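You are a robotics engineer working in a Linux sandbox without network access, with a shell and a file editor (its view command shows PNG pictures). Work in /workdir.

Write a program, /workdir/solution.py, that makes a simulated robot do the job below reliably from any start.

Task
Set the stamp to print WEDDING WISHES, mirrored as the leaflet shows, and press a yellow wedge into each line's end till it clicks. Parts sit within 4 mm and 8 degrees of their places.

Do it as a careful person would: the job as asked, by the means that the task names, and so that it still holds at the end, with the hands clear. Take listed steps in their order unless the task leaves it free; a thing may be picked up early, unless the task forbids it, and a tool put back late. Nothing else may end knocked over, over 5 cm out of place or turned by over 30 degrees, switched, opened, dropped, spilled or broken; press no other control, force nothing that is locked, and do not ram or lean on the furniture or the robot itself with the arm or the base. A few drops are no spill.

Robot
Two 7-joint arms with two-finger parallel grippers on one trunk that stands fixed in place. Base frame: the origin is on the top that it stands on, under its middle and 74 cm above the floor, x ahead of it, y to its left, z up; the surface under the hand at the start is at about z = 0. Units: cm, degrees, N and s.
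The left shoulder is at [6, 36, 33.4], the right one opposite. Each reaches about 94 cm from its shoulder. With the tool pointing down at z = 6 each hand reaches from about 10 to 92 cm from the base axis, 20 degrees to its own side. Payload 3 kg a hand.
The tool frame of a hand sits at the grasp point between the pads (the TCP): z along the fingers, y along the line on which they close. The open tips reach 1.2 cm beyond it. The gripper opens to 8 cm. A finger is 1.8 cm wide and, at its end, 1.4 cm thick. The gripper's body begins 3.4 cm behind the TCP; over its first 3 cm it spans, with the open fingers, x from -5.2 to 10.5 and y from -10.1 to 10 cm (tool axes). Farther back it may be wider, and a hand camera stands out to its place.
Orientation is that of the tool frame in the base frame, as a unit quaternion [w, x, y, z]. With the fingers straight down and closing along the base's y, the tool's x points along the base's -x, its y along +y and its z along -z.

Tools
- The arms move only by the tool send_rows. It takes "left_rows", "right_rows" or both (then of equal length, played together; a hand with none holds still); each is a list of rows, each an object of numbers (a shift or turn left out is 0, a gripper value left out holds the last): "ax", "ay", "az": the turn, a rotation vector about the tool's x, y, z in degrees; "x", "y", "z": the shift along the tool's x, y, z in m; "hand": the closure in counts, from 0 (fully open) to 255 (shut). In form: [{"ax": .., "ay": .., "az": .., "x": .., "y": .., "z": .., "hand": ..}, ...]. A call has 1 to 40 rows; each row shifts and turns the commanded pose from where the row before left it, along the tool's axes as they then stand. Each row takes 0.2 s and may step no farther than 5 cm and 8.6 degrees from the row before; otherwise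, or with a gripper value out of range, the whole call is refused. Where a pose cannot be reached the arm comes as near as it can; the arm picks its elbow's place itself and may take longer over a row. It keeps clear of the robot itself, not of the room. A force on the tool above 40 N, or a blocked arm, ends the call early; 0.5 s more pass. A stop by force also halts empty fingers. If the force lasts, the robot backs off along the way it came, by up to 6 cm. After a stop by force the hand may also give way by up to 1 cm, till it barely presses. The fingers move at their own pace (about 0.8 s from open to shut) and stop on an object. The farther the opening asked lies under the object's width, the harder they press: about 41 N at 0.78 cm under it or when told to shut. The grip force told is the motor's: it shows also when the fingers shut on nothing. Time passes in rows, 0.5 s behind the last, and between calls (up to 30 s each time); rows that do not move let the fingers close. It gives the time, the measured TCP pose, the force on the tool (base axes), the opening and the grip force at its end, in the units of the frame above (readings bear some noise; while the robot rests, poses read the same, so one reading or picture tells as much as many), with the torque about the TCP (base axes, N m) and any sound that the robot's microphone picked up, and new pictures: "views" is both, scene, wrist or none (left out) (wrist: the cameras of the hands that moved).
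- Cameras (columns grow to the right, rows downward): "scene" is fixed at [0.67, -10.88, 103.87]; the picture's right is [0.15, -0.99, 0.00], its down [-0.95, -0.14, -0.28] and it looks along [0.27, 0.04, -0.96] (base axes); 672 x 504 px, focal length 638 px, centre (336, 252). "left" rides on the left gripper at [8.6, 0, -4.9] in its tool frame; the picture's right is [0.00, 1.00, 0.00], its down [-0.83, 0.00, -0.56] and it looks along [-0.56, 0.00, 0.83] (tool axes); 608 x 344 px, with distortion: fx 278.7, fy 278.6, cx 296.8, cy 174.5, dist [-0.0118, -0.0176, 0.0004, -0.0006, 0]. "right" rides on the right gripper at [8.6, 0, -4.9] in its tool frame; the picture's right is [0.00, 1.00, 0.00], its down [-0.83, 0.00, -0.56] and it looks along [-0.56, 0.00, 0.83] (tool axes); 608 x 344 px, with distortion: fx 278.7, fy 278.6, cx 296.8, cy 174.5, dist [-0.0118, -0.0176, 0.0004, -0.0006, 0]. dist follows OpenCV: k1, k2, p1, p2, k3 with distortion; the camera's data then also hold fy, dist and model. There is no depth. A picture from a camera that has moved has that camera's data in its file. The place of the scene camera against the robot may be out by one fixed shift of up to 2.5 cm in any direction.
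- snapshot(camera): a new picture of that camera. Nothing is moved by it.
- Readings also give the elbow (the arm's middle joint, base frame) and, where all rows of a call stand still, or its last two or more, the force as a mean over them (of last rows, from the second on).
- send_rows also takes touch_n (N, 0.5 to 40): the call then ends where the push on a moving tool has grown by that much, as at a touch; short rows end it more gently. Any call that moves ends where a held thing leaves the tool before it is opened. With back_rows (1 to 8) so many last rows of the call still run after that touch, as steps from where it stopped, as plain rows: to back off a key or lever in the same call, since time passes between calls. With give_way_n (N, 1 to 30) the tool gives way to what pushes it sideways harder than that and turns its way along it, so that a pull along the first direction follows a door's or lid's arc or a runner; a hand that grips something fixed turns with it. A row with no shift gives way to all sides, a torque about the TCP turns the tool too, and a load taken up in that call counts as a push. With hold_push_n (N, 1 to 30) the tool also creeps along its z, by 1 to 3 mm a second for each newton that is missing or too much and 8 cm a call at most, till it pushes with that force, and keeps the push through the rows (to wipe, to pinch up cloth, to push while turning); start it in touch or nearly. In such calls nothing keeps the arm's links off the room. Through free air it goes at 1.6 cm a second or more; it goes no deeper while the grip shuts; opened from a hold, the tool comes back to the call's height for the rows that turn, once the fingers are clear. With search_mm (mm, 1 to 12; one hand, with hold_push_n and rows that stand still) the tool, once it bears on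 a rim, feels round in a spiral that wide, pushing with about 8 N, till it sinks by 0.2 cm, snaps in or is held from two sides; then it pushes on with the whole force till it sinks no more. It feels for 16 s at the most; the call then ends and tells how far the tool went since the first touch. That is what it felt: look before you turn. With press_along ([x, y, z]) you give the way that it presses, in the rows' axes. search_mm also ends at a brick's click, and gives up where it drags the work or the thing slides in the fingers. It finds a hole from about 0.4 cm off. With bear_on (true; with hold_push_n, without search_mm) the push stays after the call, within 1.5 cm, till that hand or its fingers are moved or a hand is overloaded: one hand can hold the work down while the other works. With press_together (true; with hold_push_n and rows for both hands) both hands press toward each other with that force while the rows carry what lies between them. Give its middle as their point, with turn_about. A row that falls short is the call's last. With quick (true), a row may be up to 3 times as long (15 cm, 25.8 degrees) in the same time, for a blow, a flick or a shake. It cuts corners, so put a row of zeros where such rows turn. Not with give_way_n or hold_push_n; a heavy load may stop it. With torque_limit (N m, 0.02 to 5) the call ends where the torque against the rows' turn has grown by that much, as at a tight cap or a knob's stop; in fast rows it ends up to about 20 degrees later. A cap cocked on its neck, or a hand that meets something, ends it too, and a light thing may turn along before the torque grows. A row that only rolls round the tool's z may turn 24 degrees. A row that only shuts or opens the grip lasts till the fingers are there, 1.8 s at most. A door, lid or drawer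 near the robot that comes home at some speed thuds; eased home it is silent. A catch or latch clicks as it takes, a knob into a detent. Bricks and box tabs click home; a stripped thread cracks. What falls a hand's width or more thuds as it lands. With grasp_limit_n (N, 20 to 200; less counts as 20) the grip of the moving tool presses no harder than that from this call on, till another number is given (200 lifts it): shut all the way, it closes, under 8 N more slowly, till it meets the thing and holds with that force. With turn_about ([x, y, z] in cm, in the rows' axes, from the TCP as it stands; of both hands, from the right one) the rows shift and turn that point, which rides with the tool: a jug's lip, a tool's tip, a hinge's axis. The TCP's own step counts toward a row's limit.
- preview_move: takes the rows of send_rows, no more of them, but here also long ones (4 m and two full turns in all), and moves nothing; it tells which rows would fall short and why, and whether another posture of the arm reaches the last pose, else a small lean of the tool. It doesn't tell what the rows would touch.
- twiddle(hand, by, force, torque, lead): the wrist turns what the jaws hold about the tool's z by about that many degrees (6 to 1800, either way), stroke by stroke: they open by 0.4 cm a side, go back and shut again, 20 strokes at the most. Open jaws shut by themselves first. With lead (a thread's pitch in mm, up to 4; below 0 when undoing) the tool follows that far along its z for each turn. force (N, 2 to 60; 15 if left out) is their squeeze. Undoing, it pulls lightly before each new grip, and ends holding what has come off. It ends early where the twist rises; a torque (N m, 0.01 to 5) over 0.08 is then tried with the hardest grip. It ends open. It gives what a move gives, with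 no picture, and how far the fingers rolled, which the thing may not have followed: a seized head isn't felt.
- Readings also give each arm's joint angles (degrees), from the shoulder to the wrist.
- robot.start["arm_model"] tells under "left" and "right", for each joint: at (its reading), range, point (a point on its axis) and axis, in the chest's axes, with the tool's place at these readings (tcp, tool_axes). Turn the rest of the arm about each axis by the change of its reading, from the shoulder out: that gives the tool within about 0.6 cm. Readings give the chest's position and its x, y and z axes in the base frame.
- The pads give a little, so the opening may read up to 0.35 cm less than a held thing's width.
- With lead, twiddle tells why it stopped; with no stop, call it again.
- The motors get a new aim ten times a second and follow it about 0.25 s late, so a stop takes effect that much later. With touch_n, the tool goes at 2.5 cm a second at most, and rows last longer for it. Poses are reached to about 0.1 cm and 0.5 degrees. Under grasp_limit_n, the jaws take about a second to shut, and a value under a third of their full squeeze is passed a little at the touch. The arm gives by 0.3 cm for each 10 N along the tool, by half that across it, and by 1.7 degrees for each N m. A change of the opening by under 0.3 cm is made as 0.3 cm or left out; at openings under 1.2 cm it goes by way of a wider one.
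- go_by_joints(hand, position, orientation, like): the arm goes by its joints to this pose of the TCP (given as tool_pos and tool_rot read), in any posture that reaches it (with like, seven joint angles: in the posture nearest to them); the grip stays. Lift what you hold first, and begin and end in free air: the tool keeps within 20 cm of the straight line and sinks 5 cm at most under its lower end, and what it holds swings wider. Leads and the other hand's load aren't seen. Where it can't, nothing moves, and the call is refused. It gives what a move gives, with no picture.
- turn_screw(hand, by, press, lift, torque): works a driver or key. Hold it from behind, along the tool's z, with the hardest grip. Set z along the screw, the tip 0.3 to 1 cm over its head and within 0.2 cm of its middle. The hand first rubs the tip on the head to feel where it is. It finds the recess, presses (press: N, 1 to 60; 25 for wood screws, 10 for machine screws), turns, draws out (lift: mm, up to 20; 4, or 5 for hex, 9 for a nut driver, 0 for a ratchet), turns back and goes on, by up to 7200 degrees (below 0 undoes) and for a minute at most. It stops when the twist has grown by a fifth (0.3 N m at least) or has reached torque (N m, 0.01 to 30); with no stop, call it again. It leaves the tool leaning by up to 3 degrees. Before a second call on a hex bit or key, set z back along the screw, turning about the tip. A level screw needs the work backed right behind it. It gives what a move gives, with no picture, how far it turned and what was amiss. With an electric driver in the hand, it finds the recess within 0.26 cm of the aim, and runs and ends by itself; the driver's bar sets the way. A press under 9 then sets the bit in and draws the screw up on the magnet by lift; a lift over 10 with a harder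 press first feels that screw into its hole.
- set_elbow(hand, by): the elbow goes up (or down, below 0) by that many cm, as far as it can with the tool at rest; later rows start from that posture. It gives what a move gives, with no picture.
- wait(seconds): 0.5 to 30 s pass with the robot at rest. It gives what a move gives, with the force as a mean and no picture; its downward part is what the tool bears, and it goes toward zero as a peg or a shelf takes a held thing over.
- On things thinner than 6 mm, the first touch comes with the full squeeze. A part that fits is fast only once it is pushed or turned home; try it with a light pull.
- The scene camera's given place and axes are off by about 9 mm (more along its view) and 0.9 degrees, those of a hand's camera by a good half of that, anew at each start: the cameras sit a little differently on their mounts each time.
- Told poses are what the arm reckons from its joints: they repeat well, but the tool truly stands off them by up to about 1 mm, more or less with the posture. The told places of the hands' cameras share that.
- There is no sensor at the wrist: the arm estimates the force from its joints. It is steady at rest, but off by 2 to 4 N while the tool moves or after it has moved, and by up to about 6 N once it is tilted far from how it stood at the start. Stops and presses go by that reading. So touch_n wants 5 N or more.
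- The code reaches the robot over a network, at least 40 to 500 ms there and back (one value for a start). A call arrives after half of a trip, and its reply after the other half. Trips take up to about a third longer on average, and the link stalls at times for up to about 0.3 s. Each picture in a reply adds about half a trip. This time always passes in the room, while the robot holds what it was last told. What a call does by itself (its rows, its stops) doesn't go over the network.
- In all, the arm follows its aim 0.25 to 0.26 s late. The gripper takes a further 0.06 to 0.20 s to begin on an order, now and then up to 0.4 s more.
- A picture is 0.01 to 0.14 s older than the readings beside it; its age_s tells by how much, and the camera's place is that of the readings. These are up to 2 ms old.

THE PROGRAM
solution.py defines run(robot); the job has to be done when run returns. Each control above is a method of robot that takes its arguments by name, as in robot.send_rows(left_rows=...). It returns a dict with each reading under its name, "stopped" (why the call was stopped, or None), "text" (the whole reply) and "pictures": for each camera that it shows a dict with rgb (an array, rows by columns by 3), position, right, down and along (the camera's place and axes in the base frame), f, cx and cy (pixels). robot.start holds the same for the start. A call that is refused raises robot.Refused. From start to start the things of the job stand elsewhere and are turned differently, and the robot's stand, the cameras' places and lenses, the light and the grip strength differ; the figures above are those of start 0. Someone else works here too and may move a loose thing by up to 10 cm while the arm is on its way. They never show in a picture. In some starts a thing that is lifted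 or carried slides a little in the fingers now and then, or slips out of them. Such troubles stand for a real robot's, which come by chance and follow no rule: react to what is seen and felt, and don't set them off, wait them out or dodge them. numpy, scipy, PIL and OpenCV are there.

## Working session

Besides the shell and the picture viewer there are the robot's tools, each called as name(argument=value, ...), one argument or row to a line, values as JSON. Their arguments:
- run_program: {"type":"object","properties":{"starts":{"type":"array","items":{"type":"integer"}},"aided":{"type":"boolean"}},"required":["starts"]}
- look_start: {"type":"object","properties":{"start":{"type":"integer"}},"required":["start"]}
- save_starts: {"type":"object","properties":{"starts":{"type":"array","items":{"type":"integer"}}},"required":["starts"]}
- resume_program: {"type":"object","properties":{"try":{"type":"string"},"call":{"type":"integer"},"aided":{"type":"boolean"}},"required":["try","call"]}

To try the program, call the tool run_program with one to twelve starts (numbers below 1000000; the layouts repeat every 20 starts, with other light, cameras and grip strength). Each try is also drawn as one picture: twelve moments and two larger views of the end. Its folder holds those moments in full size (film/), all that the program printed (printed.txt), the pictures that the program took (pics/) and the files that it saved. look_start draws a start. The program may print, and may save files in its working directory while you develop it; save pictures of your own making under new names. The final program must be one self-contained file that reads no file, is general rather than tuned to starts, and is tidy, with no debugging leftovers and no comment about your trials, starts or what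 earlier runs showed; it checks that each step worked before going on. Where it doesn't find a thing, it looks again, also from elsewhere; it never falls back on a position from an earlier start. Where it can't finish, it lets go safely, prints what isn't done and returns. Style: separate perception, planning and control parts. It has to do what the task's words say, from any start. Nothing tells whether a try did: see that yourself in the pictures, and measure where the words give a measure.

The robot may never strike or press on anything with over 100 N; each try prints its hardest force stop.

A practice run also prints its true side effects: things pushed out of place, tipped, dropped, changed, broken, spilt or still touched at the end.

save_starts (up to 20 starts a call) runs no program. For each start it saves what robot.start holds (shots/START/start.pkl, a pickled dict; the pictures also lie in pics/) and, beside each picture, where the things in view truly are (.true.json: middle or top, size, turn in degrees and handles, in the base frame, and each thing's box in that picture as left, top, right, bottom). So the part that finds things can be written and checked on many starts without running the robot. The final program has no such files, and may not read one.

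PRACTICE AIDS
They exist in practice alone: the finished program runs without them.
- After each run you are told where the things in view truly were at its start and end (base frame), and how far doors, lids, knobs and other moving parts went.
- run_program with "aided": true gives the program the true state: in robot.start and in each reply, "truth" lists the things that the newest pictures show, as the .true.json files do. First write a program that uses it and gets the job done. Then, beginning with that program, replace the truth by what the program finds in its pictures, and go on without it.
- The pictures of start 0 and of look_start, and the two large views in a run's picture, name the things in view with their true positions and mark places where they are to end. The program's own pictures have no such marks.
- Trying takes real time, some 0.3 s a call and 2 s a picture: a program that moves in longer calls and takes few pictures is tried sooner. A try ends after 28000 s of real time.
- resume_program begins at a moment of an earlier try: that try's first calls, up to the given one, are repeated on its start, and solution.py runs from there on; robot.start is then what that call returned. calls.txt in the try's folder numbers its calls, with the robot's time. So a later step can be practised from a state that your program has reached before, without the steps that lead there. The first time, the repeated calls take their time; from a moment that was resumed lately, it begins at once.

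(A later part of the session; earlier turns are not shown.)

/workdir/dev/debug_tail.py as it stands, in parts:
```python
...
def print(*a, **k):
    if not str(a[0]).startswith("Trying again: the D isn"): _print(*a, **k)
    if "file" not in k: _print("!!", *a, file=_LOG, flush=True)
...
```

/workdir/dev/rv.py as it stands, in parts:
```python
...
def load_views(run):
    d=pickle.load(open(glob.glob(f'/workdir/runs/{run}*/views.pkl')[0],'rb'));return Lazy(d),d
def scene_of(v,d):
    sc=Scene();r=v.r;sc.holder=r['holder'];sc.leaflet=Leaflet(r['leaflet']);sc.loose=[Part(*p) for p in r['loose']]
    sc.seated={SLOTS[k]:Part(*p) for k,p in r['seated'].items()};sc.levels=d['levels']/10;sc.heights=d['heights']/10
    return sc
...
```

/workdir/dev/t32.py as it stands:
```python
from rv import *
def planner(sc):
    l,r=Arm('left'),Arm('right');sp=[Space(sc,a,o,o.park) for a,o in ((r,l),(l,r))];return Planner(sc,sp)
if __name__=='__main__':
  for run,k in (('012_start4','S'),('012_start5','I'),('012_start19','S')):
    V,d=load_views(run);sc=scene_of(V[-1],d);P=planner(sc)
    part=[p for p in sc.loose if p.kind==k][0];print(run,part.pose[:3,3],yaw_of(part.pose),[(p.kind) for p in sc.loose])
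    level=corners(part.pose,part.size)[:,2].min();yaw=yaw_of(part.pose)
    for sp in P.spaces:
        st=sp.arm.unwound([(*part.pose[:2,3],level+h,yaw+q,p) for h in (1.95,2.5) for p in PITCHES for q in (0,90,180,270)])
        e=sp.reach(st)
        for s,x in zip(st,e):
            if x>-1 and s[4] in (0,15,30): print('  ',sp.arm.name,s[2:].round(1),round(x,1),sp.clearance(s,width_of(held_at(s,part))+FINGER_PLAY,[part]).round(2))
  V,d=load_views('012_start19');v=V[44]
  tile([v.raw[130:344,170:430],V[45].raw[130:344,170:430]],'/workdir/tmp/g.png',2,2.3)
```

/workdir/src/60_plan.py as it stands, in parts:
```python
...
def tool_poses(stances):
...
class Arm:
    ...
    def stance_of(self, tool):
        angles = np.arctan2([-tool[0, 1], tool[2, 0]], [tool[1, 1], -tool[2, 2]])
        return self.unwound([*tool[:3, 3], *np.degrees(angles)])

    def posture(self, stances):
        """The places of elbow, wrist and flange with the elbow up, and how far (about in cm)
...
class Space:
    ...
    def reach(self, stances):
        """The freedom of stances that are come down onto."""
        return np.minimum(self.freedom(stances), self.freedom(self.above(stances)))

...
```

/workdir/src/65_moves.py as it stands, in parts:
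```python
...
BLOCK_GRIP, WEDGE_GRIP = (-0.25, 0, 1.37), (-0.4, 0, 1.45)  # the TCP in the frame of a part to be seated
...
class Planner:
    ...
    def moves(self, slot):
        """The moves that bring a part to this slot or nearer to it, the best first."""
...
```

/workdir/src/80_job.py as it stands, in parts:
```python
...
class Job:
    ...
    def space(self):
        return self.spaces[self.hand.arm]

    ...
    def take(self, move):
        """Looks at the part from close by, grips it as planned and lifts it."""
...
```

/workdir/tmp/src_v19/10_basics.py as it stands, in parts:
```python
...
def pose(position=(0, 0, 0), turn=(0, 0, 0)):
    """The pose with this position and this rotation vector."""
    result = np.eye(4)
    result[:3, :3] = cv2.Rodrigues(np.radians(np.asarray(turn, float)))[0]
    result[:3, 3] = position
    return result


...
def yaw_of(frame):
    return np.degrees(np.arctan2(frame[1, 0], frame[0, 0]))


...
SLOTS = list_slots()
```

run_program(
  starts=[227,327,224,116,221,222,228,225,229,230,231,232],
  aided=true,
)

```text
start 227: the program ran to its end; ended at 1056 s after 749 calls; force stops 0; side effects: none; picture: runs/020_start227/film.png
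truly, at the start (base frame, cm): type holder middle [37.7, -0.9, 1.4], turned 33.0 degrees; letter w block middle [28.5, -31.1, 1.5], turned -88.0 degrees; letter e block middle [37.7, 23.5, 1.5], turned -115.0 degrees; letter d block middle [35.3, -38.3, 1.5], turned -92.0 degrees; letter d block middle [38.2, 46.1, 1.1], turned 169.0 degrees; letter i block middle [19.6, 38.8, 0.9], turned 7.0 degrees; letter n block middle [35.7, -24.3, 1.5], turned -88.0 degrees; letter g block middle [43.0, 28.5, 1.5], turned -97.0 degrees; letter w block middle [51.2, -32.1, 1.1], turned 142.0 degrees; letter i block middle [36.0, 33.9, 1.5], turned -167.0 degrees; letter s block middle [28.3, -38.1, 1.5], turned -83.0 degrees; letter h block middle [35.5, -31.3, 1.5], turned -95.0 degrees; letter e block middle [26.4, 39.3, 1.5], turned 111.0 degrees; letter s block middle [33.7, 23.9, 1.5], turned 103.0 degrees; locking wedge middle [43.0, 21.5, 1.3], turned -90.0 degrees; locking wedge middle [28.7, -24.1, 1.3], turned -92.0 degrees
truly, at the end (base frame, cm): type holder middle [38.2, -0.7, 1.4], turned 34.0 degrees; letter e block middle [37.7, -3.6, 2.9], turned 34.0 degrees; letter d block middle [39.1, 2.4, 2.9], turned 34.0 degrees; letter d block middle [37.6, 1.3, 2.9], turned 34.0 degrees; letter n block middle [34.6, -0.6, 2.9], turned -146.0 degrees; letter g block middle [33.1, -1.7, 2.9], turned 34.0 degrees; letter i block middle [36.1, 0.3, 2.9], turned -146.0 degrees; letter s block middle [40.7, -1.5, 2.9], turned -146.0 degrees; letter h block middle [39.1, -2.5, 2.9], turned -146.0 degrees; letter s block middle [36.1, -4.6, 2.9], turned 34.0 degrees; locking wedge middle [34.8, -5.5, 2.7], turned -146.0 degrees; locking wedge middle [31.7, -2.6,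 2.7], turned -145.0 degrees; baby t-shirt middle [31.6, -58.6, 3.1], its own corners (two of the hem, then the upper outer ends) [[26.7, -61.2, 0.2], [30.3, -60.1, 0.2], [39.6, -63.7, 0.4], [27.8, -49.3, 0.1]], the middle of its top edge [39.9, -53.9, 0.8], 24% lying open; napkin middle [35.6, 60.8, 2.0], its own corners [[32.5, 70.3, 0.1], [31.4, 63.1, 0.8], [35.3, 47.7, 0.1], [39.9, 69.0, 0.1]], 29% lying open
seated 15 views 102 real 1070s

start 327: the program ran to its end; ended at 1245 s after 719 calls; force stops 0; side effects: none; picture: runs/020_start327/film.png
truly, at the start (base frame, cm): type holder middle [37.7, -0.8, 1.4], turned 33.0 degrees; letter w block middle [28.5, -31.1, 1.5], turned -88.0 degrees; letter e block middle [37.7, 23.5, 1.5], turned -115.0 degrees; letter d block middle [35.3, -38.3, 1.5], turned -92.0 degrees; letter d block middle [38.1, 46.1, 1.1], turned 169.0 degrees; letter i block middle [19.5, 38.8, 0.9], turned 7.0 degrees; letter n block middle [35.7, -24.3, 1.5], turned -88.0 degrees; letter g block middle [43.0, 28.5, 1.5], turned -97.0 degrees; letter w block middle [51.2, -32.1, 1.1], turned 142.0 degrees; letter i block middle [36.0, 33.9, 1.5], turned -167.0 degrees; letter s block middle [28.3, -38.1, 1.5], turned -83.0 degrees; letter h block middle [35.5, -31.3, 1.5], turned -95.0 degrees; letter e block middle [26.4, 39.3, 1.5], turned 111.0 degrees; letter s block middle [33.7, 23.9, 1.5], turned 103.0 degrees; locking wedge middle [43.0, 21.5, 1.3], turned -90.0 degrees; locking wedge middle [28.7, -24.1, 1.3], turned -92.0 degrees
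truly, at the end (base frame, cm): type holder middle [38.0, -0.6, 1.4], turned 33.0 degrees; letter w block middle [42.0, 4.5, 2.9], turned 33.0 degrees; letter e block middle [37.4, -3.4, 2.9], turned 33.0 degrees; letter d block middle [37.4, 1.5, 2.9], turned 34.0 degrees; letter d block middle [38.9, 2.5, 2.9], turned 34.0 degrees; letter i block middle [42.0, -0.5, 2.9], turned -147.0 degrees; letter n block middle [34.4, -0.4, 2.9], turned -147.0 degrees; letter g block middle [32.8, -1.5, 2.9], turned 34.0 degrees; letter w block middle [43.5, 0.6, 2.9], turned 33.0 degrees; letter i block middle [35.9, 0.5, 2.9], turned -146.0 degrees; letter s block middle [35.8, -4.4, 2.9], turned -147.0 degrees; letter h block middle [38.9, -2.4, 2.9], turned -147.0 degrees; letter e block middle [40.4, 3.5, 2.9], turned 33.0 degrees; letter s block middle [40.4, -1.5, 2.9], turned 33.0 degrees; locking wedge middle [34.5, -5.3, 2.7], turned -147.0 degrees; locking wedge middle [31.5, -2.4, 2.7], turned -146.0 degrees
seated 15 views 94 real 1259s

start 224: the program ran to its end; ended at 906 s after 634 calls; force stops 0; side effects: none; picture: runs/020_start224/film.png
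truly, at the start (base frame, cm): type holder middle [29.1, -7.0, 1.4], turned 34.0 degrees; letter w block middle [29.0, -39.5, 1.5], turned -86.0 degrees; letter e block middle [32.0, 11.1, 1.5], turned -112.0 degrees; letter d block middle [36.0, -46.5, 1.5], turned -90.0 degrees; letter d block middle [37.9, 21.8, 1.5], turned 152.0 degrees; letter i block middle [28.6, 28.5, 1.5], turned -173.0 degrees; letter n block middle [36.0, -32.5, 1.5], turned -86.0 degrees; letter g block middle [43.0, 18.5, 1.5], turned -97.0 degrees; letter w block middle [51.3, -41.2, 1.1], turned -170.0 degrees; letter i block middle [29.2, 36.8, 1.1], turned 55.0 degrees; letter s block middle [29.0, -46.5, 1.5], turned -81.0 degrees; letter h block middle [36.0, -39.5, 1.5], turned -93.0 degrees; letter e block middle [27.1, 14.8, 1.5], turned 169.0 degrees; letter s block middle [36.7, 33.6, 1.1], turned 36.0 degrees; locking wedge middle [43.0, 11.5, 1.3], turned -90.0 degrees; locking wedge middle [29.0, -32.5, 1.3], turned -90.0 degrees
truly, at the end (base frame, cm): type holder middle [29.4, -6.9, 1.4], turned 34.0 degrees; letter w block middle [34.9, -5.7, 2.9], turned 34.0 degrees; letter e block middle [31.8, -2.8, 2.9], turned 34.0 degrees; letter d block middle [28.8, -4.8, 2.9], turned 34.0 degrees; letter d block middle [30.3, -3.8, 2.9], turned 34.0 degrees; letter i block middle [33.4, -6.7, 2.9], turned -146.0 degrees; letter n block middle [25.8, -6.8, 2.9], turned -146.0 degrees; letter g block middle [24.3, -7.8, 2.9], turned 34.0 degrees; letter w block middle [33.3, -1.8, 2.9], turned 34.0 degrees; letter i block middle [27.3, -5.8, 2.9], turned 34.0 degrees; letter s block middle [27.3, -10.7, 2.9], turned -147.0 degrees; letter h block middle [30.4, -8.7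, 2.9], turned -146.0 degrees; letter e block middle [28.8, -9.7, 2.9], turned 34.0 degrees; letter s block middle [31.9, -7.7, 2.9], turned 34.0 degrees; locking wedge middle [22.9, -8.8, 2.7], turned -147.0 degrees; locking wedge middle [26.0, -11.7, 2.7], turned -147.0 degrees
seated 15 views 71 real 974s

start 116: the program ran to its end; ended at 968 s after 680 calls; force stops 0; side effects: none; picture: runs/020_start116/film.png
truly, at the start (base frame, cm): type holder middle [32.1, -8.3, 1.4], turned -160.0 degrees; letter w block middle [28.2, -38.5, 1.5], turned -81.0 degrees; letter e block middle [26.9, 18.5, 1.5], turned 54.0 degrees; letter d block middle [35.8, -44.9, 1.5], turned -85.0 degrees; letter d block middle [36.0, 23.5, 1.5], turned -81.0 degrees; letter i block middle [32.5, 41.7, 1.1], turned -125.0 degrees; letter n block middle [34.6, -30.9, 1.5], turned -81.0 degrees; letter g block middle [43.0, 23.5, 1.5], turned -97.0 degrees; letter w block middle [39.8, -33.7, 1.5], turned -17.0 degrees; letter i block middle [24.8, 30.1, 1.5], turned -73.0 degrees; letter s block middle [28.9, -45.5, 1.5], turned -76.0 degrees; letter h block middle [35.2, -37.9, 1.5], turned -88.0 degrees; letter e block middle [37.9, 17.1, 1.5], turned -132.0 degrees; letter s block middle [21.6, 34.3, 1.1], turned -144.0 degrees; locking wedge middle [43.0, 16.5, 1.3], turned -90.0 degrees; locking wedge middle [27.6, -31.6, 1.3], turned -85.0 degrees
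truly, at the end (base frame, cm): type holder middle [31.5, -8.4, 1.4], turned -160.0 degrees; letter w block middle [26.5, -12.4, 2.9], turned -160.0 degrees; letter e block middle [28.2, -11.8, 2.9], turned -160.0 degrees; letter d block middle [29.9, -11.2, 2.9], turned -160.0 degrees; letter d block middle [31.6, -10.5, 2.9], turned -160.0 degrees; letter i block middle [33.3, -9.9, 2.9], turned 20.0 degrees; letter n block middle [35.0, -9.4, 2.9], turned -160.0 degrees; letter g block middle [36.7, -8.7, 2.9], turned -160.0 degrees; letter w block middle [26.0, -8.2, 2.9], turned -160.0 degrees; letter i block middle [27.6, -7.6, 2.9], turned 20.0 degrees; letter s block middle [34.4, -5.1, 2.9], turned -160.0 degrees; letter h block middle [31.0, -6.4, 2.9], turned -160.0 degrees; letter e block middle [32.7, -5.8, 2.9], turned -160.0 degrees; letter s block middle [29.4, -7.0, 2.9], turned -160.0 degrees; locking wedge middle [38.3, -8.1, 2.7], turned -160.0 degrees; locking wedge middle [36.0, -4.6, 2.7], turned -160.0 degrees
Trying again: the E isn't where it was
seated 15 views 76 real 1039s

start 221: the program ran to its end; ended at 1283 s after 840 calls; force stops 0; side effects: none; picture: runs/020_start221/film.png
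truly, at the start (base frame, cm): type holder middle [37.7, -6.9, 1.4], turned 109.0 degrees; letter w block middle [29.0, -34.5, 1.5], turned -86.0 degrees; letter e block middle [38.5, 32.6, 1.5], turned 166.0 degrees; letter d block middle [36.0, -41.5, 1.5], turned -90.0 degrees; letter d block middle [38.2, 24.2, 1.5], turned 88.0 degrees; letter i block middle [32.5, 16.0, 1.5], turned 87.0 degrees; letter n block middle [36.0, -27.5, 1.5], turned -86.0 degrees; letter g block middle [43.2, 21.7, 1.5], turned -95.0 degrees; letter w block middle [43.8, -50.8, 1.1], turned -44.0 degrees; letter i block middle [32.9, 24.5, 1.5], turned 18.0 degrees; letter s block middle [29.0, -41.5, 1.5], turned -81.0 degrees; letter h block middle [36.0, -34.5, 1.5], turned -93.0 degrees; letter e block middle [28.7, 32.1, 1.5], turned -134.0 degrees; letter s block middle [29.0, 21.6, 1.5], turned -91.0 degrees; locking wedge middle [43.4, 14.7, 1.3], turned -88.0 degrees; locking wedge middle [29.0, -27.5, 1.3], turned -90.0 degrees
truly, at the end (base frame, cm): type holder middle [37.6, -6.6, 1.4], turned 109.0 degrees; letter w block middle [33.6, -1.6, 2.9], turned 109.0 degrees; letter e block middle [34.2, -3.3, 2.9], turned 109.0 degrees; letter d block middle [35.4, -6.7, 2.9], turned 109.0 degrees; letter d block middle [34.8, -5.0, 2.9], turned 109.0 degrees; letter i block middle [36.0, -8.4, 2.9], turned 110.0 degrees; letter n block middle [36.6, -10.1, 2.9], turned -71.0 degrees; letter g block middle [37.1, -11.8, 2.9], turned 109.0 degrees; letter w block middle [37.8, -1.1, 2.9], turned 109.0 degrees; letter i block middle [38.4, -2.8, 2.9], turned -71.0 degrees; letter s block middle [40.7, -9.6, 2.9], turned -71.0 degrees; letter h block middle [39.6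, -6.2, 2.9], turned -71.0 degrees; letter e block middle [40.2, -7.9, 2.9], turned 109.0 degrees; letter s block middle [39.0, -4.5, 2.9], turned -71.0 degrees; locking wedge middle [41.3, -11.2, 2.7], turned -71.0 degrees; locking wedge middle [37.7, -13.4, 2.7], turned -71.0 degrees
Trying again: the G isn't where it was
wedge Trouble("the wedge isn't where it was")
seated 15 views 111 real 1304s

start 222: the program ran to its end; ended at 1545 s after 978 calls; force stops 0; side effects: none; picture: runs/020_start222/film.png
truly, at the start (base frame, cm): type holder middle [29.4, 2.8, 1.4], turned -94.0 degrees; letter w block middle [28.4, -24.2, 1.5], turned -95.0 degrees; letter e block middle [23.6, 42.9, 1.5], turned 86.0 degrees; letter d block middle [34.3, -32.2, 1.5], turned -99.0 degrees; letter d block middle [24.8, 52.8, 1.1], turned 32.0 degrees; letter i block middle [35.5, 31.6, 1.5], turned 83.0 degrees; letter n block middle [36.4, -18.4, 1.5], turned -95.0 degrees; letter g block middle [41.4, 33.3, 1.5], turned -97.0 degrees; letter w block middle [45.5, -27.0, 1.5], turned -35.0 degrees; letter i block middle [23.1, 28.2, 1.5], turned -75.0 degrees; letter s block middle [27.4, -31.1, 1.5], turned -90.0 degrees; letter h block middle [35.4, -25.3, 1.5], turned -102.0 degrees; letter e block middle [28.5, 29.0, 1.5], turned -70.0 degrees; letter s block middle [36.5, 49.6, 1.1], turned -152.0 degrees; locking wedge middle [41.4, 26.3, 1.3], turned -90.0 degrees; locking wedge middle [29.5, -17.3, 1.3], turned -99.0 degrees
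truly, at the end (base frame, cm): type holder middle [29.4, 2.3, 1.4], turned -94.0 degrees; letter w block middle [31.1, -3.9, 2.9], turned -93.0 degrees; letter e block middle [27.5, 4.4, 2.9], turned -95.0 degrees; letter d block middle [31.3, -0.3, 2.9], turned -93.0 degrees; letter d block middle [31.5, 1.6, 2.9], turned -94.0 degrees; letter i block middle [31.6, 3.4, 2.9], turned 86.0 degrees; letter n block middle [31.7, 5.2, 2.9], turned -94.0 degrees; letter g block middle [31.8, 6.9, 2.9], turned -94.0 degrees; letter w block middle [27.0, -2.8, 2.9], turned -94.0 degrees; letter i block middle [27.2, -1.0, 2.9], turned -94.0 degrees; letter s block middle [27.7, 6.3, 2.9], turned -94.0 degrees; letter h block middle [27.4, 2.6, 2.9], turned -94.0 degrees; letter e block middle [31.2, -2.1, 2.9], turned -93.0 degrees; letter s block middle [27.3, 0.8, 2.9], turned -94.0 degrees; locking wedge middle [31.9, 8.5, 2.7], turned -94.0 degrees; locking wedge middle [27.8, 7.9, 2.7], turned -94.0 degrees
Trying again: the W isn't where it was
wedge Trouble("the wedge isn't where it was")
seated 15 views 133 real 1519s

start 228: the program ran to its end; ended at 1837 s after 1247 calls; force stops 0; side effects: none; picture: runs/020_start228/film.png
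truly, at the start (base frame, cm): type holder middle [35.3, -12.2, 1.4], turned -36.0 degrees; letter w block middle [28.5, -39.4, 1.5], turned -78.0 degrees; letter e block middle [28.5, 35.3, 1.1], turned -10.0 degrees; letter d block middle [36.4, -45.4, 1.5], turned -82.0 degrees; letter d block middle [33.1, 26.3, 1.5], turned 50.0 degrees; letter i block middle [23.4, 35.5, 1.1], turned -113.0 degrees; letter n block middle [34.5, -31.5, 1.5], turned -78.0 degrees; letter g block middle [41.7, 14.8, 1.5], turned -106.0 degrees; letter w block middle [40.4, -43.4, 1.5], turned 19.0 degrees; letter s block middle [29.5, -46.3, 1.5], turned -73.0 degrees; letter h block middle [35.5, -38.4, 1.5], turned -85.0 degrees; letter s block middle [27.1, 27.8, 1.5], turned 137.0 degrees; locking wedge middle [40.6, 7.8, 1.3], turned -99.0 degrees; locking wedge middle [27.6, -32.5, 1.3], turned -82.0 degrees; stamp leaflet middle [61.4, -11.0, 13.3], turned -90.0 degrees; green letter tray middle [35.5, -38.4, 0.6], turned -82.0 degrees
truly, at the end (base frame, cm): type holder middle [35.6, -12.5, 1.4], turned -36.0 degrees; letter w block middle [41.8, -14.4, 2.9], turned -36.0 degrees; letter e block middle [32.8, -12.9, 2.9], turned -36.0 degrees; letter d block middle [37.4, -11.2, 2.9], turned -36.0 degrees; letter d block middle [38.8, -12.2, 2.9], turned -36.0 degrees; letter i block middle [35.9, -10.1, 2.9], turned -36.0 degrees; letter n block middle [34.4, -9.1, 2.9], turned -36.0 degrees; letter g block middle [32.9, -8.0, 2.9], turned -36.0 degrees; letter w block middle [38.7, -17.1, 2.9], turned -36.0 degrees; letter i block middle [37.2, -16.1, 2.9], turned -35.0 degrees; letter s block middle [35.7, -15.0, 2.9], turned -35.0 degrees; letter h block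 middle [34.2, -14.0, 2.9], turned -35.0 degrees; letter e block middle [40.3, -13.3, 2.9], turned -36.0 degrees; letter s block middle [31.3, -11.9, 2.9], turned 144.0 degrees; locking wedge middle [31.6, -7.1, 2.7], turned -35.0 degrees; locking wedge middle [30.0, -11.0, 2.7], turned -35.0 degrees
W IndexError('list index out of range')
seated 15 views 167 real 1891s

start 225: the program ran to its end; ended at 1253 s after 879 calls; force stops 0; side effects: none; picture: runs/020_start225/film.png
truly, at the start (base frame, cm): type holder middle [38.5, 1.7, 1.4], turned 37.0 degrees; letter w block middle [29.0, -24.5, 1.5], turned -86.0 degrees; letter e block middle [28.4, 49.3, 1.1], turned -104.0 degrees; letter d block middle [36.0, -31.5, 1.5], turned -90.0 degrees; letter d block middle [27.3, 34.8, 1.5], turned 15.0 degrees; letter i block middle [24.7, 38.7, 1.5], turned 175.0 degrees; letter n block middle [36.0, -17.5, 1.5], turned -86.0 degrees; letter g block middle [43.0, 33.5, 1.5], turned -97.0 degrees; letter w block middle [40.9, -41.6, 1.1], turned 33.0 degrees; letter i block middle [28.2, 44.5, 1.5], turned -143.0 degrees; letter s block middle [29.0, -31.5, 1.5], turned -81.0 degrees; letter h block middle [36.0, -24.5, 1.5], turned -93.0 degrees; letter e block middle [31.0, 29.9, 1.5], turned -40.0 degrees; letter s block middle [27.1, 27.0, 1.5], turned 1.0 degrees; locking wedge middle [43.0, 26.5, 1.3], turned -90.0 degrees; locking wedge middle [29.0, -17.5, 1.3], turned -90.0 degrees
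truly, at the end (base frame, cm): type holder middle [39.3, 2.4, 1.4], turned 36.0 degrees; letter w block middle [43.0, 7.6, 2.9], turned 36.0 degrees; letter e block middle [38.9, -0.5, 2.9], turned 36.0 degrees; letter d block middle [40.1, 5.4, 2.9], turned 36.0 degrees; letter d block middle [38.6, 4.4, 2.9], turned 36.0 degrees; letter i block middle [37.2, 3.4, 2.9], turned -144.0 degrees; letter n block middle [35.7, 2.3, 2.9], turned -144.0 degrees; letter g block middle [34.3, 1.2, 2.9], turned 36.0 degrees; letter w block middle [44.7, 3.7, 2.9], turned 36.0 degrees; letter i block middle [43.3, 2.7, 2.9], turned -144.0 degrees; letter s block middle [41.8, 1.6, 2.9], turned 36.0 degrees; letter h block middle [40.3, 0.5, 2.9], turned -144.0 degrees; letter e block middle [41.6, 6.5, 2.9], turned 36.0 degrees; letter s block middle [37.4, -1.6, 2.9], turned 36.0 degrees; locking wedge middle [36.1, -2.5, 2.7], turned -145.0 degrees; locking wedge middle [32.9, 0.3, 2.7], turned -144.0 degrees
Trying again: the G isn't where it was
E IndexError('list index out of range')
Trying again: the wedge isn't where it was
seated 15 views 116 real 1289s

start 229: the program ran to its end; ended at 1443 s after 1011 calls; force stops 0; side effects: none; picture: runs/020_start229/film.png
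truly, at the start (base frame, cm): type holder middle [27.3, -9.2, 1.4], turned -168.0 degrees; letter w block middle [27.3, -44.7, 1.5], turned -87.0 degrees; letter e block middle [36.7, 21.1, 1.5], turned 103.0 degrees; letter d block middle [34.2, -51.9, 1.5], turned -91.0 degrees; letter d block middle [24.9, 21.7, 1.5], turned -104.0 degrees; letter i block middle [28.1, 8.1, 1.5], turned 159.0 degrees; letter n block middle [34.5, -37.9, 1.5], turned -87.0 degrees; letter g block middle [43.0, 13.5, 1.5], turned -97.0 degrees; letter w block middle [42.2, -51.2, 1.5], turned 38.0 degrees; letter i block middle [23.3, 31.3, 1.1], turned -129.0 degrees; letter s block middle [27.2, -51.7, 1.5], turned -82.0 degrees; letter h block middle [34.3, -44.9, 1.5], turned -94.0 degrees; letter e block middle [19.7, 6.7, 1.1], turned -174.0 degrees; letter s block middle [35.9, 15.6, 1.5], turned 132.0 degrees; locking wedge middle [43.0, 6.5, 1.3], turned -90.0 degrees; locking wedge middle [27.5, -37.7, 1.3], turned -91.0 degrees
truly, at the end (base frame, cm): type holder middle [27.3, -9.2, 1.4], turned -168.0 degrees; letter w block middle [21.7, -12.5, 2.9], turned -168.0 degrees; letter e block middle [23.5, -12.2, 2.9], turned -168.0 degrees; letter d block middle [25.3, -11.8, 2.9], turned -169.0 degrees; letter d block middle [27.1, -11.4, 2.9], turned -169.0 degrees; letter i block middle [23.5, -7.9, 2.9], turned 12.0 degrees; letter n block middle [30.6, -10.7, 2.9], turned 11.0 degrees; letter g block middle [32.4, -10.3, 2.9], turned -169.0 degrees; letter w block middle [21.8, -8.3, 2.9], turned -168.0 degrees; letter i block middle [28.8, -11.1, 2.9], turned -169.0 degrees; letter s block middle [30.7, -6.5, 2.9], turned 12.0 degrees; letter h block middle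 [27.1, -7.2, 2.9], turned -169.0 degrees; letter e block middle [28.9, -6.8, 2.9], turned -169.0 degrees; letter s block middle [25.3, -7.5, 2.9], turned 11.0 degrees; locking wedge middle [34.0, -10.0, 2.7], turned 12.0 degrees; locking wedge middle [32.3, -6.1, 2.7], turned -168.0 degrees
Trying again: the fingers met something over the H
seated 15 views 120 real 1499s

start 230: the program ran to its end; ended at 2033 s after 1190 calls; force stops 0; side effects: none; picture: runs/020_start230/film.png
truly, at the start (base frame, cm): type holder middle [37.1, -3.1, 1.4], turned 44.0 degrees; letter w block middle [29.0, -34.5, 1.5], turned -86.0 degrees; letter e block middle [35.4, 40.5, 1.1], turned -126.0 degrees; letter d block middle [36.0, -41.5, 1.5], turned -90.0 degrees; letter d block middle [24.4, 38.8, 1.1], turned 117.0 degrees; letter i block middle [27.3, 18.3, 1.5], turned -69.0 degrees; letter n block middle [36.0, -27.5, 1.5], turned -86.0 degrees; letter g block middle [43.0, 23.5, 1.5], turned -97.0 degrees; letter w block middle [36.6, -49.8, 1.1], turned 28.0 degrees; letter i block middle [25.5, 28.4, 1.5], turned 28.0 degrees; letter s block middle [29.0, -41.5, 1.5], turned -81.0 degrees; letter h block middle [36.0, -34.5, 1.5], turned -93.0 degrees; letter e block middle [34.2, 18.1, 1.5], turned 93.0 degrees; letter s block middle [30.6, 32.6, 1.5], turned 3.0 degrees; locking wedge middle [43.0, 16.5, 1.3], turned -90.0 degrees; locking wedge middle [29.0, -27.5, 1.3], turned -90.0 degrees
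truly, at the end (base frame, cm): type holder middle [28.4, -5.0, 1.4], turned 43.0 degrees; letter w block middle [33.6, -3.0, 2.9], turned 43.0 degrees; letter e block middle [28.3, -7.9, 2.9], turned 43.0 degrees; letter d block middle [27.4, -3.0, 2.9], turned 43.0 degrees; letter d block middle [28.8, -1.8, 2.9], turned 43.0 degrees; letter i block middle [32.3, -4.2, 2.9], turned 43.0 degrees; letter n block middle [24.8, -5.5, 2.9], turned -137.0 degrees; letter g block middle [23.5, -6.7, 2.9], turned 43.0 degrees; letter w block middle [31.5, 0.7, 2.9], turned 42.0 degrees; letter i block middle [26.1, -4.3, 2.9], turned 43.0 degrees; letter s block middle [26.9, -9.2, 2.9], turned -136.0 degrees; letter h block middle [29.6, -6.7, 2.9], turned -137.0 degrees; letter e block middle [30.1, -0.6, 2.9], turned 43.0 degrees; letter s block middle [30.9, -5.4, 2.9], turned 43.0 degrees; locking wedge middle [25.8, -10.2, 2.7], turned -136.0 degrees; locking wedge middle [22.3, -7.9, 2.7], turned -137.0 degrees
Trying again: the S isn't where it was
Trying again: the S isn't where it was
wedge Trouble("the wedge isn't where it was")
seated 15 views 200 real 2090s

start 231: the program ran to its end; ended at 1615 s after 1105 calls; force stops 0; side effects: none; picture: runs/020_start231/film.png
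truly, at the start (base frame, cm): type holder middle [29.9, -8.2, 1.4], turned -4.0 degrees; letter w block middle [29.1, -41.2, 1.5], turned -84.0 degrees; letter e block middle [35.0, 15.2, 1.5], turned -94.0 degrees; letter d block middle [36.4, -47.9, 1.5], turned -88.0 degrees; letter d block middle [32.5, 11.0, 1.5], turned -65.0 degrees; letter i block middle [39.3, 25.2, 1.5], turned -24.0 degrees; letter n block middle [35.9, -33.9, 1.5], turned -84.0 degrees; letter g block middle [43.0, 18.5, 1.5], turned -97.0 degrees; letter w block middle [42.6, -44.7, 1.5], turned 99.0 degrees; letter i block middle [24.8, 17.6, 1.5], turned 144.0 degrees; letter s block middle [29.4, -48.2, 1.5], turned -79.0 degrees; letter h block middle [36.1, -40.9, 1.5], turned -91.0 degrees; letter e block middle [30.7, 22.1, 1.5], turned 178.0 degrees; letter s block middle [25.4, 12.1, 1.5], turned -104.0 degrees; locking wedge middle [43.0, 11.5, 1.3], turned -90.0 degrees; locking wedge middle [28.9, -34.2, 1.3], turned -88.0 degrees
truly, at the end (base frame, cm): type holder middle [30.5, -8.6, 1.4], turned -3.0 degrees; letter w block middle [35.5, -10.9, 2.9], turned -3.0 degrees; letter e block middle [34.8, -6.7, 2.9], turned -3.0 degrees; letter d block middle [31.2, -6.5, 2.9], turned -3.0 degrees; letter d block middle [33.0, -6.6, 2.9], turned -3.0 degrees; letter i block middle [29.4, -6.4, 2.9], turned -3.0 degrees; letter n block middle [27.6, -6.3, 2.9], turned 177.0 degrees; letter g block middle [25.8, -6.3, 2.9], turned -3.0 degrees; letter w block middle [36.6, -6.8, 2.9], turned -3.0 degrees; letter i block middle [33.7, -10.8, 2.9], turned 177.0 degrees; letter s block middle [26.5, -10.4, 2.9], turned -3.0 degrees; letter h block middle [30.1, -10.6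, 2.9], turned 177.0 degrees; letter e block middle [28.3, -10.5, 2.9], turned -3.0 degrees; letter s block middle [31.9, -10.7, 2.9], turned 177.0 degrees; locking wedge middle [24.9, -10.3, 2.7], turned 177.0 degrees; locking wedge middle [24.2, -6.2, 2.7], turned 177.0 degrees
Trying again: the fingers didn't close on the D
seated 15 views 148 real 1641s

start 232: the program ran to its end; ended at 1097 s after 784 calls; force stops 0; side effects: none; picture: runs/020_start232/film.png
truly, at the start (base frame, cm): type holder middle [27.1, -9.3, 1.4], turned 95.0 degrees; letter w block middle [27.9, -35.4, 1.5], turned -91.0 degrees; letter e block middle [28.0, 32.6, 1.5], turned -44.0 degrees; letter d block middle [34.3, -42.9, 1.5], turned -95.0 degrees; letter d block middle [38.5, 42.4, 1.1], turned 75.0 degrees; letter i block middle [39.2, 19.4, 1.5], turned 168.0 degrees; letter n block middle [35.5, -29.0, 1.5], turned -91.0 degrees; letter g block middle [43.0, 23.5, 1.5], turned -97.0 degrees; letter w block middle [41.1, -43.9, 1.5], turned 168.0 degrees; letter i block middle [21.8, 33.6, 1.1], turned -166.0 degrees; letter s block middle [27.3, -42.3, 1.5], turned -86.0 degrees; letter h block middle [34.9, -35.9, 1.5], turned -98.0 degrees; letter e block middle [37.7, 26.9, 1.5], turned -95.0 degrees; letter s block middle [33.0, 20.6, 1.5], turned -92.0 degrees; locking wedge middle [43.0, 16.5, 1.3], turned -90.0 degrees; locking wedge middle [28.5, -28.4, 1.3], turned -95.0 degrees
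truly, at the end (base frame, cm): type holder middle [27.2, -9.2, 1.4], turned 95.0 degrees; letter w block middle [27.9, -35.4, 1.5], turned -91.0 degrees; letter e block middle [28.0, 32.6, 1.5], turned -44.0 degrees; letter d block middle [25.1, -8.7, 2.9], turned 96.0 degrees; letter d block middle [24.9, -6.9, 2.9], turned 96.0 degrees; letter i block middle [39.2, 19.4, 1.5], turned 168.0 degrees; letter n block middle [25.4, -12.3, 2.9], turned -85.0 degrees; letter g block middle [36.9, 0.0, 1.1], turned -31.0 degrees; letter w block middle [24.5, -3.3, 2.9], turned 95.0 degrees; letter i block middle [25.3, -10.5, 2.9], turned 95.0 degrees; letter s block middle [27.3, -42.3, 1.5], turned -86.0 degrees; letter h block middle [34.9, -35.9, 1.5], turned -98.0 degrees; letter e block middle [24.8, -5.1, 2.9], turned 95.0 degrees; letter s block middle [33.0, 20.6, 1.5], turned -92.0 degrees; locking wedge middle [43.0, 16.5, 1.3], turned -90.0 degrees; locking wedge middle [28.5, -28.4, 1.3], turned -95.0 degrees
Trying again: the E isn't where it was
Stopping: the G couldn't be seated
seated 6 views 62 real 1055s
```

```bash
cd /workdir; grep -n "^> \|  = \|^!!\|DROP" runs/020_start232/log.txt | grep -v "track_holder\|locate_held\|locate_seated\|> insert\|> take" | sed 's/(view[^)]*)//; s/\[[0-9.]*s\]//; s/, /,/g' | cut -c1-190 | tail -75 | head -48
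```

```text
297:> set_down  [37.0,0.0,1.94,-60.0,15.0]
308:  = choose  left D[36.96,-0.0,1.1] turn[0.0,-0.0,-150.1] s0.00 [37.18,0.12,2.47,29.94,0.0] > [24.92,-8.94,4.27,-84.61,0.0] seats=True 
319:  = locate_loose view32 D[36.82,-0.12,1.1] turn[-0.0,-0.0,-150.1] s0.98 
324:> seat  D[0.73,2.06,2.9] turn[0.0,0.0,0.0] s0.00
348:  = choose  right I[21.69,33.62,1.1] turn[0.0,0.0,14.5] s0.99 [21.69,33.62,2.99,194.46,-25.0] > [37.0,0.0,2.99,180.0,-25.0] seats=False 
360:  = locate_loose view35 I[21.81,33.62,1.1] turn[0.0,0.0,14.3] s0.99 
365:> set_down  [37.0,0.0,2.99,180.0,-25.0]
378:  = choose  left I[37.04,-0.01,1.1] turn[0.0,-0.0,0.1] s0.00 [37.29,-0.0,2.47,0.09,0.0] > [25.09,-10.75,4.27,-84.61,0.0] seats=True 
389:  = locate_loose view36 I[36.84,-0.01,1.1] turn[0.0,0.0,-0.1] s0.99 
394:> seat  I[-1.07,2.06,2.9] turn[0.0,0.0,0.0] s0.00
413:  = choose  left N[35.54,-28.93,1.5] turn[0.0,0.0,89.7] s0.98 [35.54,-29.18,2.87,-90.27,0.0] > [25.28,-12.48,4.27,-84.47,0.0] seats=True 
418:  = locate_loose view39 N[35.36,-28.92,1.5] turn[0.0,0.0,89.7] s0.98 
423:> seat  N[-2.88,2.06,2.9] turn[0.0,0.0,0.0] s0.00
446:  = choose  right G[42.84,23.56,1.5] turn[-0.0,-0.0,-96.5] s0.99 [42.84,23.56,2.15,-6.55,0.0] > [37.0,0.0,1.75,60.0,0.0] seats=False 
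456:  = locate_loose view42 G[42.9,23.51,1.5] turn[-0.0,-0.0,-97.1] s0.98 
461:> set_down  [37.0,0.0,1.75,60.0,0.0]
476:  = choose  right G[37.03,0.01,1.1] turn[0.0,0.0,-30.0] s0.00 [37.03,0.01,1.75,60.0,0.0] > [37.0,0.0,1.75,60.0,0.0] seats=False 
486:  = locate_loose view43 G[36.96,-0.02,1.1] turn[0.0,0.0,-29.9] s0.98 
491:> set_down  [37.0,0.0,1.75,60.0,0.0]
501:  = choose  left G[36.96,-0.05,1.1] turn[-0.0,0.0,-30.0] s0.00 [36.96,-0.05,1.75,-30.0,0.0] > [37.0,0.0,1.75,-30.0,0.0] seats=False 
510:  = locate_loose view44 G[36.85,0.03,1.1] turn[0.0,0.0,-29.6] s0.98 
515:> set_down  [37.0,0.0,1.75,-30.0,0.0]
527:  = choose  right G[36.91,0.13,1.1] turn[-0.0,-0.0,-30.0] s0.00 [36.91,0.13,1.75,59.98,0.0] > [37.0,0.0,1.75,60.0,0.0] seats=False 
537:  = locate_loose view45 G[37.01,0.05,1.1] turn[0.0,0.0,-29.9] s0.99 
542:> set_down  [37.0,0.0,1.75,60.0,0.0]
554:  = choose  right G[37.05,0.02,1.1] turn[-0.0,-0.0,-29.9] s0.00 [37.05,0.02,1.75,-29.9,0.0] > [37.0,0.0,1.75,-30.0,0.0] seats=False 
564:  = locate_loose view46 G[36.99,0.04,1.1] turn[0.0,0.0,-29.1] s0.99 
569:> set_down  [37.0,0.0,1.75,-30.0,0.0]
581:  = choose  right G[37.02,0.09,1.1] turn[0.0,-0.0,-30.2] s0.00 [37.02,0.09,1.75,59.84,0.0] > [37.0,0.0,1.75,60.0,0.0] seats=False 
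591:  = locate_loose view47 G[37.06,-0.03,1.1] turn[0.0,0.0,-29.9] s0.99 
596:> set_down  [37.0,0.0,1.75,60.0,0.0]
607:  = choose  right G[36.97,0.02,1.1] turn[-0.0,0.0,-29.9] s0.00 [36.97,0.02,1.75,-29.9,0.0] > [37.0,0.0,1.75,-30.0,0.0] seats=False 
617:  = locate_loose view48 G[36.91,0.09,1.1] turn[0.0,0.0,-29.1] s0.99 
622:> set_down  [37.0,0.0,1.75,-30.0,0.0]
633:  = choose  left G[36.96,-0.04,1.1] turn[0.0,-0.0,-30.3] s0.00 [36.96,-0.04,1.75,-210.27,0.0] > [37.0,0.0,1.75,-210.0,0.0] seats=False 
646:  = locate_loose view49 G[36.89,-0.09,1.1] turn[0.0,0.0,-30.4] s0.99 
651:> set_down  [37.0,0.0,1.75,-210.0,0.0]
657:  = choose  left G[37.05,-0.01,1.1] turn[-0.0,-0.0,-30.3] s0.00 [37.05,-0.01,1.75,-210.27,0.0] > [37.0,0.0,1.75,-210.0,0.0] seats=False 
662:  = locate_loose view50 G[37.04,0.01,1.1] turn[0.0,0.0,-30.3] s0.99 
667:> set_down  [37.0,0.0,1.75,-210.0,0.0]
673:  = choose  left G[36.96,-0.05,1.1] turn[-0.0,-0.0,-29.8] s0.00 [36.96,-0.05,1.75,-209.8,0.0] > [37.0,0.0,1.75,-210.0,0.0] seats=False 
678:  = locate_loose view51 G[36.94,-0.03,1.1] turn[0.0,0.0,-28.8] s0.98 
683:> set_down  [37.0,0.0,1.75,-210.0,0.0]
689:  = choose  left G[37.1,-0.02,1.1] turn[0.0,-0.0,-29.9] s0.00 [37.1,-0.02,1.75,-209.91,0.0] > [37.0,0.0,1.75,-210.0,0.0] seats=False 
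694:  = locate_loose view52 G[37.12,-0.03,1.1] turn[0.0,0.0,-29.1] s0.98 
699:> set_down  [37.0,0.0,1.75,-210.0,0.0]
705:  = choose  left G[37.09,-0.01,1.1] turn[0.0,-0.0,-30.0] s0.00 [37.09,-0.01,1.75,-30.02,0.0] > [37.0,0.0,1.75,-30.0,0.0] seats=False 
711:  = locate_loose view53 G[36.99,-0.01,1.1] turn[0.0,0.0,-30.1] s0.98 
```

```bash
cd /workdir; sed -n '462,478p' runs/020_start232/log.txt | cut -c1-420; grep "= choose.* G\[" runs/018_start112/log.txt | cut -c1-200; cd dev; cat > t58.py <<'E'
from t32 import *
V,d=load_views('020_start232');sc=scene_of(V[43],d);P=planner(sc)
g=[p for p in sc.loose if p.kind=='G'][0];print(sc.holder[:3,3],yaw_of(sc.holder))
for slot in (SLOTS[5],SLOTS[6],SLOTS[13]):
  for sp in P.spaces:
    for flip in (0,180):
        put=sp.arm.stance_of(sc.holder@slot.pose@tool_poses([*BLOCK_GRIP,flip,0]));print(slot.kind,sp.arm.name,put.round(1),sp.reach([put]).round(2),sp.arm.posture(put)[3].round(2))
for m in itertools.islice(P.moves(SLOTS[6]),5): print(m.space.arm.name,m.take.round(1),m.put.round(1),m.seats)
E
python3 t58.py
```

```text
      #362 t510.4 r 5r [39.94, 11.73, 7.73, 26.35, 0.14] o1.72 F[1.6, 0.5, -1.4] j[41, 30, 13, 119, -13, 32, 37] de4   
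      #363 t512.2 r 5r [36.95, -0.07, 7.76, 60.0, -0.06] o1.72 F[0.9, -1.2, -1.5] j[26, 18, 20, 142, -17, 22, 1] de4   
      #364 joints [41, 17, 8, 142, -6, 22, -6] 
      #365 t514.6 r 3r [37.05, 0.03, 3.4, 60.0, -0.21] o1.72 F[0.0, 0.7, -0.8] j[42, 24, 6, 140, -8, 16, -5] de2   
      #366 t516.4 r 4r [37.05, 0.04, 1.92, 60.0, -0.21] o1.72 F[0.6, 0.6, 0.2] j[42, 27, 5, 139, -9, 14, -4] de2  stopped in row 4 (right hand): the force on the tool changed by as much as was asked; the commanded pose now lies on the row's line, as far along as the tool got 
      #367 t518.0 r 1r [37.05, 0.04, 1.92, 60.0, -0.11] o2.62 F[0.6, 0.3, -0.5] j[42, 27, 5, 139, -9, 14, -4] de2   
      #368 t519.6 r 5r [37.0, 0.0, 7.76, 60.0, -0.21] o2.62 F[-1.0, 0.4, -1.4] j[40, 17, 8, 142, -6, 21, -6] de2   
      #369 t523.5 r 15r [35.98, -6.86, 14.79, -40.24, -0.11] o2.62 F[0.4, 0.5, -2.2] j[45, -2, -1, 153, 0, 29, 85] de0   
      #370 t525.2 r 5r [34.0, -23.28, 22.59, -39.99, 0.04] o2.62 F[-0.1, 0.9, -2.4] j[34, -36, -11, 169, -9, 46, 71] de4   
      #371 t526.8 r 5r [31.97, -39.62, 30.39, -39.99, -0.03] o2.62 F[0.8, -0.3, -1.3] j[16, -59, -24, 167, -21, 71, 51] de13   
      #372 joints [4, -56, -11, 168, -10, 68, 41] 
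      #373 t529.5 r 5r [29.9, -56.0, 38.1, -39.99, -0.03] o2.62 F[-0.6, -0.6, -2.3] j[-7, -51, -26, 151, -20, 78, 20] de14   
      #374 joints [-28, -46, -9, 151, -7, 75, 7] 
      #376 t532.1 l 1r [29.99, 56.0, 37.98, 40.13, -0.25] o2.71 F[-1.2, -1.7, 0.8] j[-28, -46, -10, 152, -7, 74, 8] de5   
  = choose  right G[37.03, 0.01, 1.1] turn[0.0, 0.0, -30.0] s0.00 [37.03, 0.01, 1.75, 60.0, 0.0] > [37.0, 0.0, 1.75, 60.0, 0.0] seats=False [0.6s]
> take  right G[37.03, 0.01, 1.1] turn[0.0, 0.0, -30.0] s0.00 [37.03, 0.01, 1.75, 60.0, 0.0] > [37.0, 0.0, 1.75, 60.0, 0.0] seats=False
      #378 t533.9 r 5r [32.01, -39.58, 30.35, -39.99, -0.23] o2.62 F[-0.6, -0.8, -2.1] j[-16, -56, 8, 168, 7, 68, 26] de4   
  = choose  right G[43.09, 23.55, 1.5] turn[-0.0, -0.0, -96.6] s0.97 [43.09, 23.55, 2.15, -6.6, 0.0] > [37.0, 0.0, 1.75, 60.0, 0.0] seats=False [1.0s]
  = choose  left G[37.04, 0.09, 1.1] turn[0.0, 0.0, -29.7] s0.00 [36.82, 0.21, 2.47, -209.74, 0.0] > [25.61, -14.26, 4.27, -84.8, 0.0] seats=True [0.3s]
[27.03025253 -9.202158   -0.        ] 95.58646472057777
N right [ 25.3 -12.5   4.3  95.6   0. ] [-2.87] -2.87
N right [ 25.3 -12.5   4.3 275.6   0. ] [-8.2] -8.2
N left [  25.3  -12.5    4.3 -264.4    0. ] [-2.42] -2.42
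N left [ 25.3 -12.5   4.3 -84.4   0. ] [2.3] 4.11
G right [ 25.5 -14.3   4.3  95.6   0. ] [-3.28] -3.28
G right [ 25.5 -14.3   4.3 -84.4   0. ] [-7.7] -7.7
G left [  25.5  -14.3    4.3 -264.4    0. ] [-2.31] -2.31
G left [ 25.5 -14.3   4.3 -84.4   0. ] [2.07] 4.7
wedge right [ 25.6 -15.9   4.1  95.6   0. ] [-3.82] -3.82
wedge right [ 25.6 -15.9   4.1 -84.4   0. ] [-7.21] -7.21
wedge left [  25.6  -15.9    4.1 -264.4    0. ] [-2.22] -2.22
wedge left [ 25.6 -15.9   4.1 -84.4   0. ] [1.77] 5.17
left [ 3.68e+01  1.00e-01  2.50e+00 -2.10e+02  0.00e+00] [ 25.5 -14.3   4.3 -84.4   0. ] True
right [37.   0.   1.8 60.   0. ] [37.   0.   1.8 60.   0. ] False
right [ 37.    0.    1.8 -30.    0. ] [ 37.    0.    1.8 -30.    0. ] False
right [ 37.    0.    1.8 150.    0. ] [ 37.    0.    1.8 150.    0. ] False
left [  37.     0.     1.8 -120.     0. ] [  37.     0.     1.8 -120.     0. ] False
```

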